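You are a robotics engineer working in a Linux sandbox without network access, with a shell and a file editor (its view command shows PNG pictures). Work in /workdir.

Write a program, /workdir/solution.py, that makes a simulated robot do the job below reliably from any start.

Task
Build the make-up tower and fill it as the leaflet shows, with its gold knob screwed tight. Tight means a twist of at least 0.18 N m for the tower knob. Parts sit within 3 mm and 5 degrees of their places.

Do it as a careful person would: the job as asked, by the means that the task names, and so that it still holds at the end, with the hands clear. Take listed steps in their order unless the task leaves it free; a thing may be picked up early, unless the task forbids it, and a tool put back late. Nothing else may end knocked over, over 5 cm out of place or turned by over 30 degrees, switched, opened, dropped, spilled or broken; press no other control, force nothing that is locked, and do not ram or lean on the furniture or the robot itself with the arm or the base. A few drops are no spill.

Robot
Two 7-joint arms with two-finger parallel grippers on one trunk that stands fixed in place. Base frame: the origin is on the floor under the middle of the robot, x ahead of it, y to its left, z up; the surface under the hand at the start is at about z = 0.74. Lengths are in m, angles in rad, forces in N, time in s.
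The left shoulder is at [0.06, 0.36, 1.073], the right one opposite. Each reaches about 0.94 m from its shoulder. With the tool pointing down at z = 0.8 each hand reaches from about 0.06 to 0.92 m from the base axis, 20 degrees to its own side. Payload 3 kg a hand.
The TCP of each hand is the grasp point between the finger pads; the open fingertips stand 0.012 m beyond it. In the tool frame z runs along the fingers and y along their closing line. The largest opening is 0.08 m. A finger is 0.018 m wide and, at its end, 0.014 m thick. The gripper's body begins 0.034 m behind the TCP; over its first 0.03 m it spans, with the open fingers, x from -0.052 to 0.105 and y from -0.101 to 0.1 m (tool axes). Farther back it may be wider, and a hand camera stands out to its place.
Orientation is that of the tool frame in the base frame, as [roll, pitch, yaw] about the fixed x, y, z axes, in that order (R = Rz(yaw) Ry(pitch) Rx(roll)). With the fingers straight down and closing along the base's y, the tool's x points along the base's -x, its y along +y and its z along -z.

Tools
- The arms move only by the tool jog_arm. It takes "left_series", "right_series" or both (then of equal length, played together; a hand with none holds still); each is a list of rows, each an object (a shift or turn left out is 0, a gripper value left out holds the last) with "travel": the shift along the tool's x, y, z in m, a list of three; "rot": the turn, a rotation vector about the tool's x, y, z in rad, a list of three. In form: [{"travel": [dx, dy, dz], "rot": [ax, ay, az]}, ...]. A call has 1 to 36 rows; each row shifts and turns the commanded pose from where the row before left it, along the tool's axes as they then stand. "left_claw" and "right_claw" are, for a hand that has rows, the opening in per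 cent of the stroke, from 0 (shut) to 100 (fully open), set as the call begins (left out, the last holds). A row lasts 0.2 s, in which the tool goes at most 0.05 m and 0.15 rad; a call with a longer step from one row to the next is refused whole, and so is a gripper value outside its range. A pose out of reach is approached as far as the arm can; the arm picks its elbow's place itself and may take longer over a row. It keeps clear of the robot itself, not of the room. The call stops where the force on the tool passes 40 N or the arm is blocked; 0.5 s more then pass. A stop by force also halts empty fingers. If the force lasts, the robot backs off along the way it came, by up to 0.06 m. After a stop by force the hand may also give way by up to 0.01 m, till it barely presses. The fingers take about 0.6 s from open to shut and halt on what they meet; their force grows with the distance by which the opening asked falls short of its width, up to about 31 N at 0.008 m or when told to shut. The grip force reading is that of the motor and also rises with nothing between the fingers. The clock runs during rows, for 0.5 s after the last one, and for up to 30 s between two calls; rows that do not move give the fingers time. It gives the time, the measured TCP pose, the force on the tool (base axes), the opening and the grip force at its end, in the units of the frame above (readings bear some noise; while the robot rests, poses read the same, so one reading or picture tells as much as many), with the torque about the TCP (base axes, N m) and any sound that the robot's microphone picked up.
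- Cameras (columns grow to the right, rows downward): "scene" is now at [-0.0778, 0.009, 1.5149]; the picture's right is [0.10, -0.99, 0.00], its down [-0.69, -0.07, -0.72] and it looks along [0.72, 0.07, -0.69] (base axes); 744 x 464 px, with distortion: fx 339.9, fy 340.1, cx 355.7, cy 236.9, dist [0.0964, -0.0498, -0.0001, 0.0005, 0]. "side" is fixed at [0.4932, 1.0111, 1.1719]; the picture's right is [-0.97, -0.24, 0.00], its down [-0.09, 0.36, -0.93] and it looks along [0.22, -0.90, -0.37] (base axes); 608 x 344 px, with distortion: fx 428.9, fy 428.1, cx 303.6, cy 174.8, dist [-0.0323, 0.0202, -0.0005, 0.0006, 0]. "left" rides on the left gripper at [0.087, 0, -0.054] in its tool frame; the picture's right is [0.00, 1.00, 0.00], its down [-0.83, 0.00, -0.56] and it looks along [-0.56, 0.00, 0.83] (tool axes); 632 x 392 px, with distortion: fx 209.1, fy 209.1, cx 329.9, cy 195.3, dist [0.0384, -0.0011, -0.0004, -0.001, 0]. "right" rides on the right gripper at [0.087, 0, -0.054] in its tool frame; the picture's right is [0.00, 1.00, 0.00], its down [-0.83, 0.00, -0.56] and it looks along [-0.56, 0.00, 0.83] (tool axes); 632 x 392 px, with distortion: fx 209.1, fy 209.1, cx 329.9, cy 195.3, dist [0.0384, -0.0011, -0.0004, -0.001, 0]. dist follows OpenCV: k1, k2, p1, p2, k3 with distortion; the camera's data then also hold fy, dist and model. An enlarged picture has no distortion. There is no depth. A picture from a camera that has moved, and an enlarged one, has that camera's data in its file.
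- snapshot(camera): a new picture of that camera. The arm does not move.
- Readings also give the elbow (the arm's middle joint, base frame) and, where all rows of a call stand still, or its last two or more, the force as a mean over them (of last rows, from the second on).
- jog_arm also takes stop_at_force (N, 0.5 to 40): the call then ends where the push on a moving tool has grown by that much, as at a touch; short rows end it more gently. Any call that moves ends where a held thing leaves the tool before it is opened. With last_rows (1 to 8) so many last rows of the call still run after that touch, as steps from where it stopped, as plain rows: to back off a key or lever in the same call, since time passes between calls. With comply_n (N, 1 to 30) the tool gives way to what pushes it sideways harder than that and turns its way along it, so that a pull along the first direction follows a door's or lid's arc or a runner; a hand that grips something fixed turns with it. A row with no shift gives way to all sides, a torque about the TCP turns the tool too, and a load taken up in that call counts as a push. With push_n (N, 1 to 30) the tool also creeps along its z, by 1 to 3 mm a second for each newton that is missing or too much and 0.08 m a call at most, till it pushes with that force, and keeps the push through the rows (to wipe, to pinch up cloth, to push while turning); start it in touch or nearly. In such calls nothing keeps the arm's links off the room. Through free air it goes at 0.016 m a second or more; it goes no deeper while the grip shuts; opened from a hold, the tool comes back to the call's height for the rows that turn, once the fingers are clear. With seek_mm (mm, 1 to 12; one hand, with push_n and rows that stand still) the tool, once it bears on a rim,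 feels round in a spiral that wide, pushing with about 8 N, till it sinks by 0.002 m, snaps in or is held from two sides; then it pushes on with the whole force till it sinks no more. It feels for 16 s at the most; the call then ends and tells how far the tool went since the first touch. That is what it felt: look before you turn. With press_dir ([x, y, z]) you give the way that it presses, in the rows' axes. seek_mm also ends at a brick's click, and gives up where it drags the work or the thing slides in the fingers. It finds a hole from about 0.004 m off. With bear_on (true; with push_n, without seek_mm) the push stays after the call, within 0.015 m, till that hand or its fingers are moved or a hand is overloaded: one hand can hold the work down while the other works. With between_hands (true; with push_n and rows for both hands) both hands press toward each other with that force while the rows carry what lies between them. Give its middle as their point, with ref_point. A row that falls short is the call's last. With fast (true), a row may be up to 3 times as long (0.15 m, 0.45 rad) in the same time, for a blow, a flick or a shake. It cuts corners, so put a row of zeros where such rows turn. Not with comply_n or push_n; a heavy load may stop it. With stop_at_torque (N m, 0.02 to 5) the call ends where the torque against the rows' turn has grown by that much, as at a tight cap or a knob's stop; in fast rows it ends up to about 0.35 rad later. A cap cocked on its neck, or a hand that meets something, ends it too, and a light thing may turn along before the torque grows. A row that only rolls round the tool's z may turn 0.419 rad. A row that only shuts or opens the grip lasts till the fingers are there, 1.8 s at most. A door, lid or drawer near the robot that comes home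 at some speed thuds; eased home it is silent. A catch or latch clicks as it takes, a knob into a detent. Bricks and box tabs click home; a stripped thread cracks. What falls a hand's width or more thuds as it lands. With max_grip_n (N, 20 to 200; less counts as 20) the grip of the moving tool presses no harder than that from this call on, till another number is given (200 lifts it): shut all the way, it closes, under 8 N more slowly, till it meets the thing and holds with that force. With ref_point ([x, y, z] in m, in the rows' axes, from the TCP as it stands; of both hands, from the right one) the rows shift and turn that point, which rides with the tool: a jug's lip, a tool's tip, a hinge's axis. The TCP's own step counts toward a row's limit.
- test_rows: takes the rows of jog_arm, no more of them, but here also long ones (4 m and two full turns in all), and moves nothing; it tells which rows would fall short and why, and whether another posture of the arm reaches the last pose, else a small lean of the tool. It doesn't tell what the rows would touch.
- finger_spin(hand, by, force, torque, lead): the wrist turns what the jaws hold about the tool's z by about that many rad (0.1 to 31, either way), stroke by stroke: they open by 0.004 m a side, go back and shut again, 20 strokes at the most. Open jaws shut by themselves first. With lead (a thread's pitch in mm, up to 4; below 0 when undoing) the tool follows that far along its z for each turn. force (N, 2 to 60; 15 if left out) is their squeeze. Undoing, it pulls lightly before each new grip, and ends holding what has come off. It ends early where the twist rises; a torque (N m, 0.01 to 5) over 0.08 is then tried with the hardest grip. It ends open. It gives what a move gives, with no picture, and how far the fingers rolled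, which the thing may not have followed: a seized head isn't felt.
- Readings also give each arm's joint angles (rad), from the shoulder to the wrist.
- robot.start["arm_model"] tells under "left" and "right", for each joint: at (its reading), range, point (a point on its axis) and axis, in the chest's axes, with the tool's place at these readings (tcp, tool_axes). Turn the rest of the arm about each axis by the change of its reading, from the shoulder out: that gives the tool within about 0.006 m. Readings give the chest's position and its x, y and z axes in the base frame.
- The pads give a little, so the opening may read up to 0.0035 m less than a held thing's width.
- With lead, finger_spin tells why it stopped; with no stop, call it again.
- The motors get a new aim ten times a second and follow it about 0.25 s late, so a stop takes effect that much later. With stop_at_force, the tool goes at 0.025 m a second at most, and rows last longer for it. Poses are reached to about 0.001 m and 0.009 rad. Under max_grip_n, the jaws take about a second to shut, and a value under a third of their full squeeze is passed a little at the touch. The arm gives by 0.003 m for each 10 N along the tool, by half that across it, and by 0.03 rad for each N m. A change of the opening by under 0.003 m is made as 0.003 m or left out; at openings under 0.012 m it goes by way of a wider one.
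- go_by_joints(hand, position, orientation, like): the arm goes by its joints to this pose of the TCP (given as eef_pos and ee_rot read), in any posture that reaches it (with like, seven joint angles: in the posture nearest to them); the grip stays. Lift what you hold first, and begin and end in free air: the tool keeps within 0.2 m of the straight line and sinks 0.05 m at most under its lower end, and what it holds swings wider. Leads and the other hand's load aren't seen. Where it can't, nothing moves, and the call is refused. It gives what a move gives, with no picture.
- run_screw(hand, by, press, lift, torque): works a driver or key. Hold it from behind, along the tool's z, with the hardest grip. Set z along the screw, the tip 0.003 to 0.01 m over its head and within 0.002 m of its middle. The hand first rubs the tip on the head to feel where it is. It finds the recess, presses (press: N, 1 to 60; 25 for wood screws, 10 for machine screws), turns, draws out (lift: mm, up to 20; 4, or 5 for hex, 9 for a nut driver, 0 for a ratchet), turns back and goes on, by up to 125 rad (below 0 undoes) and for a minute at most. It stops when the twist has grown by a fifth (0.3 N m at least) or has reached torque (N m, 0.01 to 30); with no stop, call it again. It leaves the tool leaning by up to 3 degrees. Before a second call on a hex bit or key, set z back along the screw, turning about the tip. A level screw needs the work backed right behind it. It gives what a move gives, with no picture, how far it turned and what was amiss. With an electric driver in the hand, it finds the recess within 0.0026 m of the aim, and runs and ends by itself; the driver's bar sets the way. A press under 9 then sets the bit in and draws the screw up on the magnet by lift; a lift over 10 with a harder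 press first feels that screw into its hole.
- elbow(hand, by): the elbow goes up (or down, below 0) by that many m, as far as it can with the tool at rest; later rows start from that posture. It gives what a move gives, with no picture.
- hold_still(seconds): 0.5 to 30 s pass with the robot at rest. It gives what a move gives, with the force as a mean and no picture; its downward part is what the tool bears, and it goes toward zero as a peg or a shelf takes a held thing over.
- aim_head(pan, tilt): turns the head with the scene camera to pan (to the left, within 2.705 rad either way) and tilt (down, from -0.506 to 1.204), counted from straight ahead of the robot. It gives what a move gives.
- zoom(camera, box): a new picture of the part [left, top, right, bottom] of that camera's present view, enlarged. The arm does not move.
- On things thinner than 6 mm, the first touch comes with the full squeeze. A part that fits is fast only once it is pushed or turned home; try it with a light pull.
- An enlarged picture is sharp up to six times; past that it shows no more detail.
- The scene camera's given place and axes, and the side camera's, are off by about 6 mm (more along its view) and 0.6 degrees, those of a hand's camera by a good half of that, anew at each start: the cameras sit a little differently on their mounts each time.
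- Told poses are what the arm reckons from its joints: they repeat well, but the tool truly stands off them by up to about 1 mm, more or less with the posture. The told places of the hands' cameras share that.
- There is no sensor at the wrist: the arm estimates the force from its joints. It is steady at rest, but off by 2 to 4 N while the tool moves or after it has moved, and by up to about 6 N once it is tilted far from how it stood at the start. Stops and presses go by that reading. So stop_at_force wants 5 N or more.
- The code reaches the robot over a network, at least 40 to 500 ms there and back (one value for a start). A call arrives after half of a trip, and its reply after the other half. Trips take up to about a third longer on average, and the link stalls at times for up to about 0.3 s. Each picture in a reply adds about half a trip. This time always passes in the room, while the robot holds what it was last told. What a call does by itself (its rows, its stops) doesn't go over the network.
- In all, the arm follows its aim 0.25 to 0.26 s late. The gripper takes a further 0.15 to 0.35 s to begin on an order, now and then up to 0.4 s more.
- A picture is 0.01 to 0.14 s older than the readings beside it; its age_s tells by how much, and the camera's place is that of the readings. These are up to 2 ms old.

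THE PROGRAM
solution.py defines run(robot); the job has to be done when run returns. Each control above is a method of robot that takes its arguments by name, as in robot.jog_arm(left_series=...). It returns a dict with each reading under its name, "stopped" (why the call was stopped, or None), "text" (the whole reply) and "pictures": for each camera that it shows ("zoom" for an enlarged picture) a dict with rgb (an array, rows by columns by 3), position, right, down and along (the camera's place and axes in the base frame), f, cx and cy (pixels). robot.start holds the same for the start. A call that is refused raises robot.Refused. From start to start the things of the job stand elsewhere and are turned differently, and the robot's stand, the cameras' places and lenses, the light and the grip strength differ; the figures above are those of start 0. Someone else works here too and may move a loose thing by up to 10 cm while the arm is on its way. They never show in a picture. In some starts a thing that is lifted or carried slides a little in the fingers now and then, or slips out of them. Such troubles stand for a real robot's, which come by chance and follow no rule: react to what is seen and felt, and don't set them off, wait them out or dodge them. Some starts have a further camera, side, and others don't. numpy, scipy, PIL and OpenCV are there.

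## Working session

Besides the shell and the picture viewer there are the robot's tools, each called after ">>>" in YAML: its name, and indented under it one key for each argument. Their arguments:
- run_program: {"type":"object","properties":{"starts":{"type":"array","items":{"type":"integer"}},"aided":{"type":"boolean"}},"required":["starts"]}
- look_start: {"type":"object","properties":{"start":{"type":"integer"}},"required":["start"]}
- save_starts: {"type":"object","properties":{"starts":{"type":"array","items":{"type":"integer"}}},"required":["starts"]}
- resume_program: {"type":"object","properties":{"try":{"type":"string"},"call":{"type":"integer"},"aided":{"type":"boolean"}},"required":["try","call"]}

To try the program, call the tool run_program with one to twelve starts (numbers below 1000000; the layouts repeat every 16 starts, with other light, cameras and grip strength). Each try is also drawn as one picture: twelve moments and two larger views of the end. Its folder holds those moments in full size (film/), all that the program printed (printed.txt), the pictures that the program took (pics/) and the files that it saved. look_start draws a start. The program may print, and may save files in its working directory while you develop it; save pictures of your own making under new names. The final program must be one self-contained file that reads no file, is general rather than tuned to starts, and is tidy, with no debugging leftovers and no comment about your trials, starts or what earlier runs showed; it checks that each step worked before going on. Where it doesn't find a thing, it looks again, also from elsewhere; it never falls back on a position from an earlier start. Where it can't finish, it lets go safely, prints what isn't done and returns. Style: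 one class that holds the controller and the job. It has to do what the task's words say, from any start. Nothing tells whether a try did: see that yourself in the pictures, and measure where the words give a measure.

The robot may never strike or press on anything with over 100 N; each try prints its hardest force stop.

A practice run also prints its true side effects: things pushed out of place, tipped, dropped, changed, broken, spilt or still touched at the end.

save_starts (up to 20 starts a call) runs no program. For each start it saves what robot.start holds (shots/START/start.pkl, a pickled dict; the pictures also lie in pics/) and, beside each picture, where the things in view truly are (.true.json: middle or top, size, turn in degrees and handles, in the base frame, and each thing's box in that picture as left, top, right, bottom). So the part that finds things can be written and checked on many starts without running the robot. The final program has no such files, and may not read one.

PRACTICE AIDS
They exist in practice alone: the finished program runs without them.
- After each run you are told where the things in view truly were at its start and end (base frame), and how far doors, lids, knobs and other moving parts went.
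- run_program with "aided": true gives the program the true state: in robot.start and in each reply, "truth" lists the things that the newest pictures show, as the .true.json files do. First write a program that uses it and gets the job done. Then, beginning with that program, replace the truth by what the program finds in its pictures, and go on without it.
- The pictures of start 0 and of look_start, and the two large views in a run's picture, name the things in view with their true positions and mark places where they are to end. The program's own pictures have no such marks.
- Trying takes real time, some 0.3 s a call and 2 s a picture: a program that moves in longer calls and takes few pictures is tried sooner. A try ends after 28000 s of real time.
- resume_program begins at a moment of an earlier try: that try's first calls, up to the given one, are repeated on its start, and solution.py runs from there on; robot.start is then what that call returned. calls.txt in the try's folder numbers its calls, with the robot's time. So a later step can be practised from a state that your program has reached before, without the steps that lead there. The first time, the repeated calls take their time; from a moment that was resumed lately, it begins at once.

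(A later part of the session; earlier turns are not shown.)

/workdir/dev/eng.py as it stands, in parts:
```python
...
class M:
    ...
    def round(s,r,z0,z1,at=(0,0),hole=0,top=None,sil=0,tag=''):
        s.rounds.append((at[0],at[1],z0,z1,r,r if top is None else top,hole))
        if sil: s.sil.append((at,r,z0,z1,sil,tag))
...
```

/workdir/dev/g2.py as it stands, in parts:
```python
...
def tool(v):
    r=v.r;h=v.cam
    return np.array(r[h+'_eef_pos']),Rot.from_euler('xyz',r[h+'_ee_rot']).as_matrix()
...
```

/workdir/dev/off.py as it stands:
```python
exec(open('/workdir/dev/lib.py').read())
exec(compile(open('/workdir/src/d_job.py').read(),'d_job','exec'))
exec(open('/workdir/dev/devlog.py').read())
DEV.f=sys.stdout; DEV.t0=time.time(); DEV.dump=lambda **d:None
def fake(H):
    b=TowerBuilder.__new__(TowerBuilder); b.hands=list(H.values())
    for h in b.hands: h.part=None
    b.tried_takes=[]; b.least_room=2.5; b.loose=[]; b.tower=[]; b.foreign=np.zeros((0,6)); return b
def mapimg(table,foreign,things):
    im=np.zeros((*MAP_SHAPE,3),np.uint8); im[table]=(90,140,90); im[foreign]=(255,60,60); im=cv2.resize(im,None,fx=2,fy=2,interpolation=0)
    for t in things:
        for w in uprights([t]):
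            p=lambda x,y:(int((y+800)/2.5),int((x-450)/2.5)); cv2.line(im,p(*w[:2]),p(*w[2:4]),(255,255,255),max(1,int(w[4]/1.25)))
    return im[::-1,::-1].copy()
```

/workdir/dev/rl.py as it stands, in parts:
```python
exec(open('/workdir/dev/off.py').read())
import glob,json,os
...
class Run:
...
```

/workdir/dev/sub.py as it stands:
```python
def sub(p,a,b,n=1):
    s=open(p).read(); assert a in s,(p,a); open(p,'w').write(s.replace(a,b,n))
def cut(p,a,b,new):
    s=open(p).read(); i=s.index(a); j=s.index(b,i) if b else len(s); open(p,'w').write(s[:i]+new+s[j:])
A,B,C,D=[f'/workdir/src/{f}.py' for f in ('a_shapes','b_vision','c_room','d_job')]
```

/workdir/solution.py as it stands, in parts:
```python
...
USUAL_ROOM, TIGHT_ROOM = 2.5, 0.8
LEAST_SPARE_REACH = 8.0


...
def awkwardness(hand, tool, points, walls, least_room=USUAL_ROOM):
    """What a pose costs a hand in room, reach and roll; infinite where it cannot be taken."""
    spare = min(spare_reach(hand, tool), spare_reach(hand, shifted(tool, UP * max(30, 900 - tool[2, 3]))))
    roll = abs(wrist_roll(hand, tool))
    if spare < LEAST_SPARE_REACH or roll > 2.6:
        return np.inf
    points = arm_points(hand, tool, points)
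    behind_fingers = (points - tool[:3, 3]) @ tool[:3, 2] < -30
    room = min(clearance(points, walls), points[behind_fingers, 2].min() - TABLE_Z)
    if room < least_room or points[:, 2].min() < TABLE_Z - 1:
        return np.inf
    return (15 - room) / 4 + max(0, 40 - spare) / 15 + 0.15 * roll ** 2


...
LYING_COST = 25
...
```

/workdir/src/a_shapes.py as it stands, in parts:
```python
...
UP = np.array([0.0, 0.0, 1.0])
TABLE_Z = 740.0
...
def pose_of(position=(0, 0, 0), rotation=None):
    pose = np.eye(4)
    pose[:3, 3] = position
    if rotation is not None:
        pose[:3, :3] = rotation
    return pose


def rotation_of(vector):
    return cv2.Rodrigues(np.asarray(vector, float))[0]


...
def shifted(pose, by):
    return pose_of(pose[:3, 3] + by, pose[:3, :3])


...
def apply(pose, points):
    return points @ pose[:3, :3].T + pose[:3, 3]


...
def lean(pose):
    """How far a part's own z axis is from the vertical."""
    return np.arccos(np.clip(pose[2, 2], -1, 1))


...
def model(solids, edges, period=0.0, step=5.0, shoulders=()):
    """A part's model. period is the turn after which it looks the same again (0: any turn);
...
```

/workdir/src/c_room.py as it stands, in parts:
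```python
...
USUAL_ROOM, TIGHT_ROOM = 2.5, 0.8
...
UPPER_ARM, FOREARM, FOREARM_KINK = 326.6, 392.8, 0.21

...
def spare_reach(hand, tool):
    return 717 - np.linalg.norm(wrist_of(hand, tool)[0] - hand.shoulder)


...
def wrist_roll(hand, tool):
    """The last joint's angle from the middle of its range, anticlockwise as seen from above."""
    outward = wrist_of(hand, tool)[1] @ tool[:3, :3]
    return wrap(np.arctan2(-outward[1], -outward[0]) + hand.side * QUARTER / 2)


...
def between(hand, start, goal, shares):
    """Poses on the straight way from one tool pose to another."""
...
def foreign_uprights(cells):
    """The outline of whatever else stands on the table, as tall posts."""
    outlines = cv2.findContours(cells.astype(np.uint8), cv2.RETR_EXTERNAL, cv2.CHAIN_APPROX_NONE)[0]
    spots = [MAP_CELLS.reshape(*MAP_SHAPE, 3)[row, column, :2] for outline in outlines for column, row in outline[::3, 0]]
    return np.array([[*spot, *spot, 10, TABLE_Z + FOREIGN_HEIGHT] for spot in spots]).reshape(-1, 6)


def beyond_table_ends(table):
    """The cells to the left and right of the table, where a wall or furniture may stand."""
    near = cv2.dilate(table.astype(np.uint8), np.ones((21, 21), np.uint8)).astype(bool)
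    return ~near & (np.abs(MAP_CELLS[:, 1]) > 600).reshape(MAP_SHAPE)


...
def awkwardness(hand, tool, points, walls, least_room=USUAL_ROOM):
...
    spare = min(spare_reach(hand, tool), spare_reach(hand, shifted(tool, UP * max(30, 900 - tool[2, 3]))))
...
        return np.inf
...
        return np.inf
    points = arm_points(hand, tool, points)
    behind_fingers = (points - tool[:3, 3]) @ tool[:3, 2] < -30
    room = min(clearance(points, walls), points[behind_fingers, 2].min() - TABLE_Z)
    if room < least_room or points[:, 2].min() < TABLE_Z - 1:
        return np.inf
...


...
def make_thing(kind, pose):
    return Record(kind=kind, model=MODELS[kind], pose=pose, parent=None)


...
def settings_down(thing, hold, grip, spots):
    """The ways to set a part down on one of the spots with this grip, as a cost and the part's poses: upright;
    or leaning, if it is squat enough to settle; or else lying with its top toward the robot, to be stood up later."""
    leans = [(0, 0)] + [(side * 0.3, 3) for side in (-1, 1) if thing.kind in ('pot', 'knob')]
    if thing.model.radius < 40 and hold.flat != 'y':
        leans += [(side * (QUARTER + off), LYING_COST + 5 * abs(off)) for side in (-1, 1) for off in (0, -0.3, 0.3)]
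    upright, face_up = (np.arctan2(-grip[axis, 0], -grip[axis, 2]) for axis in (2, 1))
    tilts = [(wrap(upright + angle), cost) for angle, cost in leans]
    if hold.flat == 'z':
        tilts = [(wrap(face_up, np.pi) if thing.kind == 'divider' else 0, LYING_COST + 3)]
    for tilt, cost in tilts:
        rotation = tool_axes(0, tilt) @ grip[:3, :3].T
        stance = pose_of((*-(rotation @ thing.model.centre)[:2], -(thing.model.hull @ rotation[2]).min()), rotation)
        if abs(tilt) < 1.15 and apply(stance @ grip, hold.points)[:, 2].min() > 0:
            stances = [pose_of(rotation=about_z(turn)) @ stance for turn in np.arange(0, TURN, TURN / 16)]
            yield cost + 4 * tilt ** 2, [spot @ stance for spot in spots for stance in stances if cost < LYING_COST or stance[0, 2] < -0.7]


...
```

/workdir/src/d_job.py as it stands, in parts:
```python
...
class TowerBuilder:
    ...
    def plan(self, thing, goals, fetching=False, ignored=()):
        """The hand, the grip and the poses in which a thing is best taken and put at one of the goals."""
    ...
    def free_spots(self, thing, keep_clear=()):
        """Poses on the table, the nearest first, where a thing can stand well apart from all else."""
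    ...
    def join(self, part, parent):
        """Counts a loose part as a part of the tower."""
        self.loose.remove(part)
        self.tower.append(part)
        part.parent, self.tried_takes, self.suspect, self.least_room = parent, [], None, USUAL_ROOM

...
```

```bash
cd /workdir && cat > /tmp/p5.py <<'EOF'
import sys; sys.path.insert(0,'/workdir/dev')
from sub import *
sub(C,'''    """What a pose costs a hand in room, reach and roll; infinite where it cannot be taken."""
    spare = min(spare_reach(hand, tool), spare_reach(hand, shifted(tool, UP * max(30, 900 - tool[2, 3]))))
    roll = abs(wrist_roll(hand, tool))
    if spare < LEAST_SPARE_REACH or roll > 2.6:
        return np.inf
''','''    """What a pose costs a hand in room, reach, roll and bend; infinite where it cannot be taken."""
    spare = min(spare_reach(hand, tool), spare_reach(hand, shifted(tool, UP * max(30, 900 - tool[2, 3]))))
    if spare < LEAST_SPARE_REACH:
        return np.inf
    roll, bend = abs(wrist_roll(hand, tool)), wrist_bend(hand, tool)
    if roll > 2.6 or bend < LEAST_BEND:
        return np.inf
''')
sub(C,'''    return (15 - room) / 4 + max(0, 40 - spare) / 15 + 0.15 * roll ** 2
''','''    return (15 - room) / 4 + max(0, 40 - spare) / 15 + 0.15 * roll ** 2 + 10 * max(0, 0.2 - bend)
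''')
sub(C,'LEAST_SPARE_REACH = 8.0\n','LEAST_SPARE_REACH, LEAST_BEND = 8.0, -0.15\n')
EOF
python /tmp/p5.py && cat > dev/t39.py <<'EOF'
# re-plan every recorded fallen part, with and without the bend limit; least bend on the way
exec(open('/workdir/dev/rl.py').read())
import re
true_bend=wrist_bend; n=0; seen=[]
for d in sorted(glob.glob('/workdir/runs/02[3-8]*'))[int(sys.argv[1])::2]:
    r=Run(os.path.basename(d)); log=open(d+'/log.txt').read()
    for e in r.L:
        if e['tag']!='fallen' or lean(e['pose'])<0.3 or not re.search(r'\[%d \d+ real \d+\] PICK %s'%(e['call'],e['kind']),log): continue
        M=[m for m in r.L if m['tag']=='map' and m['call']<=e['call']][-1]; b=fake(r.H); th=make_thing(e['kind'],e['pose'])
        b.loose=[make_thing(*o) for o in e['others']]+[th]; b.table=M['table']; b.free_cells=M['table']&~M['foreign']; b.foreign=foreign_uprights(M['foreign']|beyond_table_ends(M['table']))
        out=[]
        for f in ((lambda h,t:1),true_bend):
            wrist_bend=f; p=b.plan(th,b.free_spots(th),True)
            if p.cost==np.inf: out.append('inf'); continue
            a,z=(shifted(x@p.grip,UP*70) for x in(p.take,p.put)); way=between(p.hand,a,z,np.linspace(0,1,15))
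            out.append('%.0f>%.1f b%.2f %.2f way %.2f'%(p.cost,lean(p.put),true_bend(p.hand,p.take@p.grip),true_bend(p.hand,p.put@p.grip),min(true_bend(p.hand,w) for w in way)))
        n+=1
        if out[0]!=out[1] or out[1]!='inf' and float(out[1].split()[-1])<0.05: print(d[14:],e['call'],e['kind'],e['pose'][:2,3].round(),' | '.join(out),flush=True)
print(n,'cases')
EOF
(timeout 560 python dev/t39.py 0 > /tmp/a0 2>&1 & timeout 560 python dev/t39.py 1 > /tmp/a1 2>&1; wait); cat /tmp/a0 /tmp/a1
```

```text
023_start45 402 divider [758. 509.] 11>0.0 b0.23 0.04 way 0.10 | 12>0.0 b0.23 0.44 way 0.30
023_start45 713 knob [ 747. -423.] 33>1.9 b0.72 0.96 way 0.65 | 37>1.9 b0.30 0.99 way 0.35
024_start4 690 knob [ 702. -119.] 32>1.9 b0.48 0.94 way 0.49 | 35>1.9 b0.48 0.94 way 0.49
024_start4 722 knob [ 639. -198.] 8>0.3 b0.94 0.09 way 0.18 | 8>0.3 b0.94 0.28 way 0.36
024_start6 669 knob [ 571. -122.] 26>1.6 b0.32 0.48 way 0.44 | 29>1.6 b0.39 0.49 way 0.51
024_start6 701 knob [ 718. -388.] 8>0.3 b-0.25 -0.08 way -0.17 | 13>0.3 b0.13 0.75 way 0.23
024_start6 911 lipstick [ 783. -252.] 8>0.0 b-0.18 -0.44 way -0.35 | 10>0.0 b0.12 0.56 way 0.20
024_start8 237 pot [830. 137.] 11>0.3 b-0.15 0.11 way -0.09 | 14>0.3 b-0.04 0.27 way 0.04
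024_start8 554 bottle [ 612. -266.] 26>1.6 b0.37 0.54 way 0.48 | 28>1.6 b0.37 0.59 way 0.48
024_start8 586 bottle [ 705. -553.] 10>0.0 b-0.52 -0.26 way -0.45 | 25>1.6 b0.56 0.67 way 0.64
024_start8 782 knob [ 811. -226.] 33>1.9 b0.21 0.98 way 0.28 | 42>1.9 b0.21 0.98 way 0.28
024_start8 816 knob [ 692. -401.] 10>0.3 b-0.26 0.68 way -0.15 | 14>0.3 b-0.11 0.83 way 0.00
025_start1 285 divider [724. 204.] 31>1.9 b0.83 0.76 way 0.81 | 32>1.9 b0.83 0.84 way 0.84
025_start1 318 divider [768. 489.] 12>0.0 b0.04 0.33 way 0.13 | 14>0.0 b0.04 0.33 way 0.13
025_start11 219 divider [695. 234.] 30>1.9 b0.51 0.72 way 0.59 | 30>1.9 b0.51 0.79 way 0.59
025_start11 253 divider [719. 519.] 12>0.0 b-0.01 0.58 way 0.08 | 14>0.0 b-0.01 0.58 way 0.08
025_start13 411 divider [750. 489.] 10>0.0 b0.13 -0.31 way -0.19 | 11>0.0 b0.33 0.45 way 0.40
026_start0 199 pot [674.  -2.] 12>0.3 b0.66 -0.55 way -0.50 | 16>0.3 b0.66 0.07 way 0.11
026_start0 440 column [655.  47.] 27>1.6 b0.62 0.81 way 0.70 | 29>1.6 b0.62 0.81 way 0.70
026_start0 472 column [724. 235.] 7>0.0 b-0.06 0.78 way 0.05 | 10>0.0 b-0.06 0.78 way 0.05
026_start14 416 column [743. -54.] 28>1.6 b0.84 0.69 way 0.76 | 31>1.6 b0.84 0.69 way 0.76
026_start14 449 column [ 696. -503.] 7>0.0 b-0.10 0.58 way 0.01 | 10>0.0 b-0.10 0.58 way 0.01
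026_start2 240 pot [710.  62.] 5>0.0 b0.75 -0.16 way -0.07 | 6>0.0 b0.75 0.59 way 0.63
026_start2 382 pot [685.  84.] 12>0.3 b0.67 -0.20 way -0.18 | 14>0.3 b0.67 0.08 way 0.10
027_start14 397 bottle [ 720. -240.] 31>1.6 b0.88 0.50 way 0.59 | 31>1.6 b0.88 0.60 way 0.54
027_start14 430 bottle [ 702. -447.] 10>0.0 b-0.25 0.62 way -0.14 | 26>1.6 b0.50 0.53 way 0.59
027_start14 622 bottle [ 677. -467.] 9>0.0 b0.03 -0.30 way -0.19 | 10>0.0 b0.03 0.33 way 0.10
028_start52 295 divider [697.  -6.] 31>1.9 b0.51 0.86 way 0.59 | 34>1.9 b0.51 0.87 way 0.59
028_start52 328 divider [692. 235.] 12>0.0 b-0.26 0.58 way -0.15 | 30>1.6 b0.50 0.66 way 0.59
028_start52 611 bottle [ 668. -320.] 12>0.0 b0.97 -0.64 way -0.59 | 13>0.0 b0.97 0.13 way 0.17
028_start58 674 bottle [623. 153.] 29>1.6 b0.51 0.49 way 0.58 | 31>1.6 b0.51 0.72 way 0.60
028_start58 706 bottle [663. 137.] 10>0.0 b-0.18 0.14 way -0.07 | 12>0.0 b0.73 0.15 way 0.18
028_start58 802 bottle [676. 169.] 11>0.0 b0.91 0.14 way 0.18 | 11>0.0 b0.91 0.26 way 0.28
028_start58 1303 lipstick [ 784. -532.] 8>0.0 b0.10 0.31 way 0.18 | 9>0.0 b0.10 0.31 way 0.18
43 cases
023_start50 201 pot [646. -48.] 30>1.9 b0.89 0.95 way 0.59 | 32>1.9 b0.94 0.95 way 0.63
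023_start50 234 pot [ 682. -483.] 7>0.3 b-0.12 0.84 way -0.01 | 8>0.3 b0.12 0.61 way 0.23
023_start50 613 bottle [ 702. -254.] 11>0.0 b-0.59 -0.15 way -0.52 | 15>0.0 b-0.04 0.27 way -0.02
024_start5 226 pot [715. -42.] 6>0.0 b0.14 0.85 way 0.24 | 7>0.0 b0.37 0.48 way 0.45
024_start5 410 column [ 684. -440.] 7>0.0 b0.08 0.62 way 0.18 | 8>0.0 b0.08 0.62 way 0.18
024_start7 512 bottle [ 654. -184.] 9>0.0 b-0.47 -0.30 way -0.39 | 31>1.6 b0.59 0.58 way 0.55
025_start10 253 divider [688. 235.] 31>1.3 b0.60 0.73 way 0.57 | 31>1.6 b0.62 0.36 way 0.42
025_start10 285 divider [803. 514.] 29>1.6 b0.74 0.66 way 0.72 | 29>1.6 b0.74 0.74 way 0.79
025_start10 427 divider [680. 236.] 29>1.6 b0.53 0.64 way 0.62 | 29>1.6 b0.53 0.73 way 0.62
025_start10 459 divider [693. 179.] 14>0.0 b0.19 0.17 way 0.19 | 14>0.0 b0.25 0.37 way 0.31
025_start3 288 divider [698. 205.] 31>1.3 b0.61 0.83 way 0.63 | 32>1.6 b0.57 0.71 way 0.65
025_start3 321 divider [809. 473.] 29>1.6 b0.74 0.61 way 0.68 | 29>1.6 b0.74 0.69 way 0.75
026_start15 292 pot [722. 201.] 10>0.3 b0.92 -0.16 way -0.07 | 10>0.3 b0.92 0.37 way 0.34
19 cases
```

```bash
cd /workdir && python - <<'EOF'
import sys; sys.path.insert(0,'/workdir/dev')
from sub import *
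sub(C,"if cost < LYING_COST or stance[0, 2] < -0.7]","if cost < LYING_COST or stance[0, 2] < 0.2]")
sub(C,"or else lying with its top toward the robot, to be stood up later.","or else lying, its top not away from the robot, to be stood up later.")
EOF
cat > dev/t39.py <<'EOF'
# chain of plans that stands up every recorded fallen part
exec(open('/workdir/dev/rl.py').read())
import re
n=0; from collections import Counter; C=Counter(); T=[]
for d in sorted(glob.glob('/workdir/runs/0[23]*'))[int(sys.argv[1])::2]:
    if int(d[14:17])<23: continue
    r=Run(os.path.basename(d)); log=open(d+'/log.txt').read()
    for e in r.L:
        if e['tag']!='fallen' or lean(e['pose'])<0.3 or not re.search(r'\[%d \d+ real \d+\] PICK %s'%(e['call'],e['kind']),log): continue
        M=[m for m in r.L if m['tag']=='map' and m['call']<=e['call']][-1]; b=fake(r.H); th=make_thing(e['kind'],e['pose'])
        b.loose=[make_thing(*o) for o in e['others']]+[th]; b.table=M['table']; b.free_cells=M['table']&~M['foreign']; b.foreign=foreign_uprights(M['foreign']|beyond_table_ends(M['table']))
        out=[]; ok=False
        for k in range(4):
            t=time.time(); p=b.plan(th,b.free_spots(th),True); T.append(time.time()-t)
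            if p.cost==np.inf: out.append('inf'); break
            a,z=(shifted(x@p.grip,UP*70) for x in(p.take,p.put)); way=between(p.hand,a,z,np.linspace(0,1,15))
            out.append('%.0f>%.1f b%.2f %.2f w%.2f'%(p.cost,lean(p.put),wrist_bend(p.hand,p.take@p.grip),wrist_bend(p.hand,p.put@p.grip),min(wrist_bend(p.hand,w) for w in way)))
            if lean(p.put)<0.4: ok=True; break
            # settles on a side, or on its top
            z=p.put[:3,2]; want=np.array([0,0,-1.]) if lean(p.put)>2.5 else z*[1,1,0]/np.linalg.norm(z[:2]); R=rotation_of(np.cross(z,want)/max(1e-9,np.linalg.norm(np.cross(z,want)))*np.arccos(np.clip(z@want,-1,1)))@p.put[:3,:3]
            c=apply(p.put,th.model.centre); th.pose=pose_of((*(c-R@th.model.centre)[:2],TABLE_Z-(th.model.hull@R[2]).min()),R)
        C[len(out) if ok else 'bad']+=1
        if len(out)>1 or not ok: print(d[14:],e['call'],e['kind'],e['pose'][:2,3].round(),' | '.join(out),flush=True)
print(C,np.mean(T),np.max(T))
EOF
(timeout 560 python dev/t39.py 0 > /tmp/a0 2>&1 & timeout 560 python dev/t39.py 1 > /tmp/a1 2>&1; wait); cat /tmp/a0 /tmp/a1
```

```text
023_start45 713 knob [ 747. -423.] 31>1.9 b0.43 0.69 w0.50 | 8>0.3 b0.38 0.86 w0.46
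024_start4 690 knob [ 702. -119.] 33>1.9 b0.39 0.86 w0.44 | 8>0.3 b0.26 0.67 w0.33
024_start6 487 bottle [ 727. -103.] 32>1.6 b0.85 0.70 w0.68 | 10>0.0 b0.71 0.65 w0.66
024_start6 669 knob [ 571. -122.] 26>1.6 b0.32 0.55 w0.44 | 8>0.3 b0.28 0.89 w0.34
024_start8 554 bottle [ 612. -266.] 26>1.6 b0.37 0.56 w0.48 | 10>0.0 b0.48 0.53 w0.54
024_start8 586 bottle [ 705. -553.] 25>1.6 b0.56 0.67 w0.64 | 10>0.0 b0.35 0.55 w0.42
024_start8 782 knob [ 811. -226.] 32>1.9 b0.21 0.72 w0.28 | 8>0.3 b0.24 0.83 w0.33
024_start8 1005 lipstick [ 951. -225.] inf
025_start1 285 divider [724. 204.] 31>1.9 b0.83 0.81 w0.82 | 12>0.0 b0.30 0.33 w0.35
025_start11 219 divider [695. 234.] 30>1.9 b0.51 0.64 w0.59 | 12>0.0 b0.20 0.59 w0.29
026_start0 440 column [655.  47.] 27>1.6 b0.57 0.75 w0.66 | 7>0.0 b0.23 0.77 w0.32
026_start14 416 column [743. -54.] 28>1.6 b0.84 0.43 w0.53 | 7>0.0 b0.70 0.70 w0.38
027_start14 397 bottle [ 720. -240.] 31>1.6 b0.88 0.59 w0.67 | 10>0.0 b0.26 0.64 w0.34
027_start14 430 bottle [ 702. -447.] 25>1.6 b0.50 0.50 w0.59 | 10>0.0 b0.31 0.66 w0.40
028_start52 295 divider [697.  -6.] 31>1.9 b0.51 0.86 w0.59 | 12>0.0 b0.24 0.58 w0.32
028_start52 328 divider [692. 235.] 28>1.6 b0.50 0.66 w0.59 | 12>0.0 b0.24 0.58 w0.32
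028_start58 674 bottle [623. 153.] 28>1.6 b0.51 0.73 w0.60 | 10>0.0 b0.36 0.26 w0.32
028_start58 1109 lipstick [ 685. -120.] inf
028_start58 1270 lipstick [ 752. -588.] 26>1.6 b0.75 0.69 w0.75 | 8>0.0 b0.34 0.38 w0.40
Counter({1: 24, 2: 17, 'bad': 2}) 1.3887537638346354 10.976706743240356
023_start50 201 pot [646. -48.] 30>1.9 b0.89 0.67 w0.52 | 7>0.3 b0.48 0.83 w0.55
024_start5 677 bottle [618. 693.] inf
024_start7 512 bottle [ 654. -184.] 31>1.6 b0.59 0.59 w0.54 | 9>0.0 b0.21 0.28 w0.26
025_start10 253 divider [688. 235.] 31>1.3 b0.60 0.66 w0.68 | 12>0.0 b0.74 0.37 w0.39
025_start10 285 divider [803. 514.] 29>1.6 b0.74 0.74 w0.79 | 12>0.0 b0.34 0.37 w0.39
025_start10 427 divider [680. 236.] 29>1.6 b0.53 0.73 w0.62 | 12>0.0 b0.34 0.34 w0.36
025_start3 288 divider [698. 205.] 32>1.3 b0.61 0.79 w0.65 | 13>0.0 b0.35 0.62 w0.41
025_start3 321 divider [809. 473.] 29>1.6 b0.74 0.69 w0.75 | 12>0.0 b0.29 0.33 w0.35
Counter({1: 11, 2: 7, 'bad': 1}) 1.691343435874352 4.908365726470947
```

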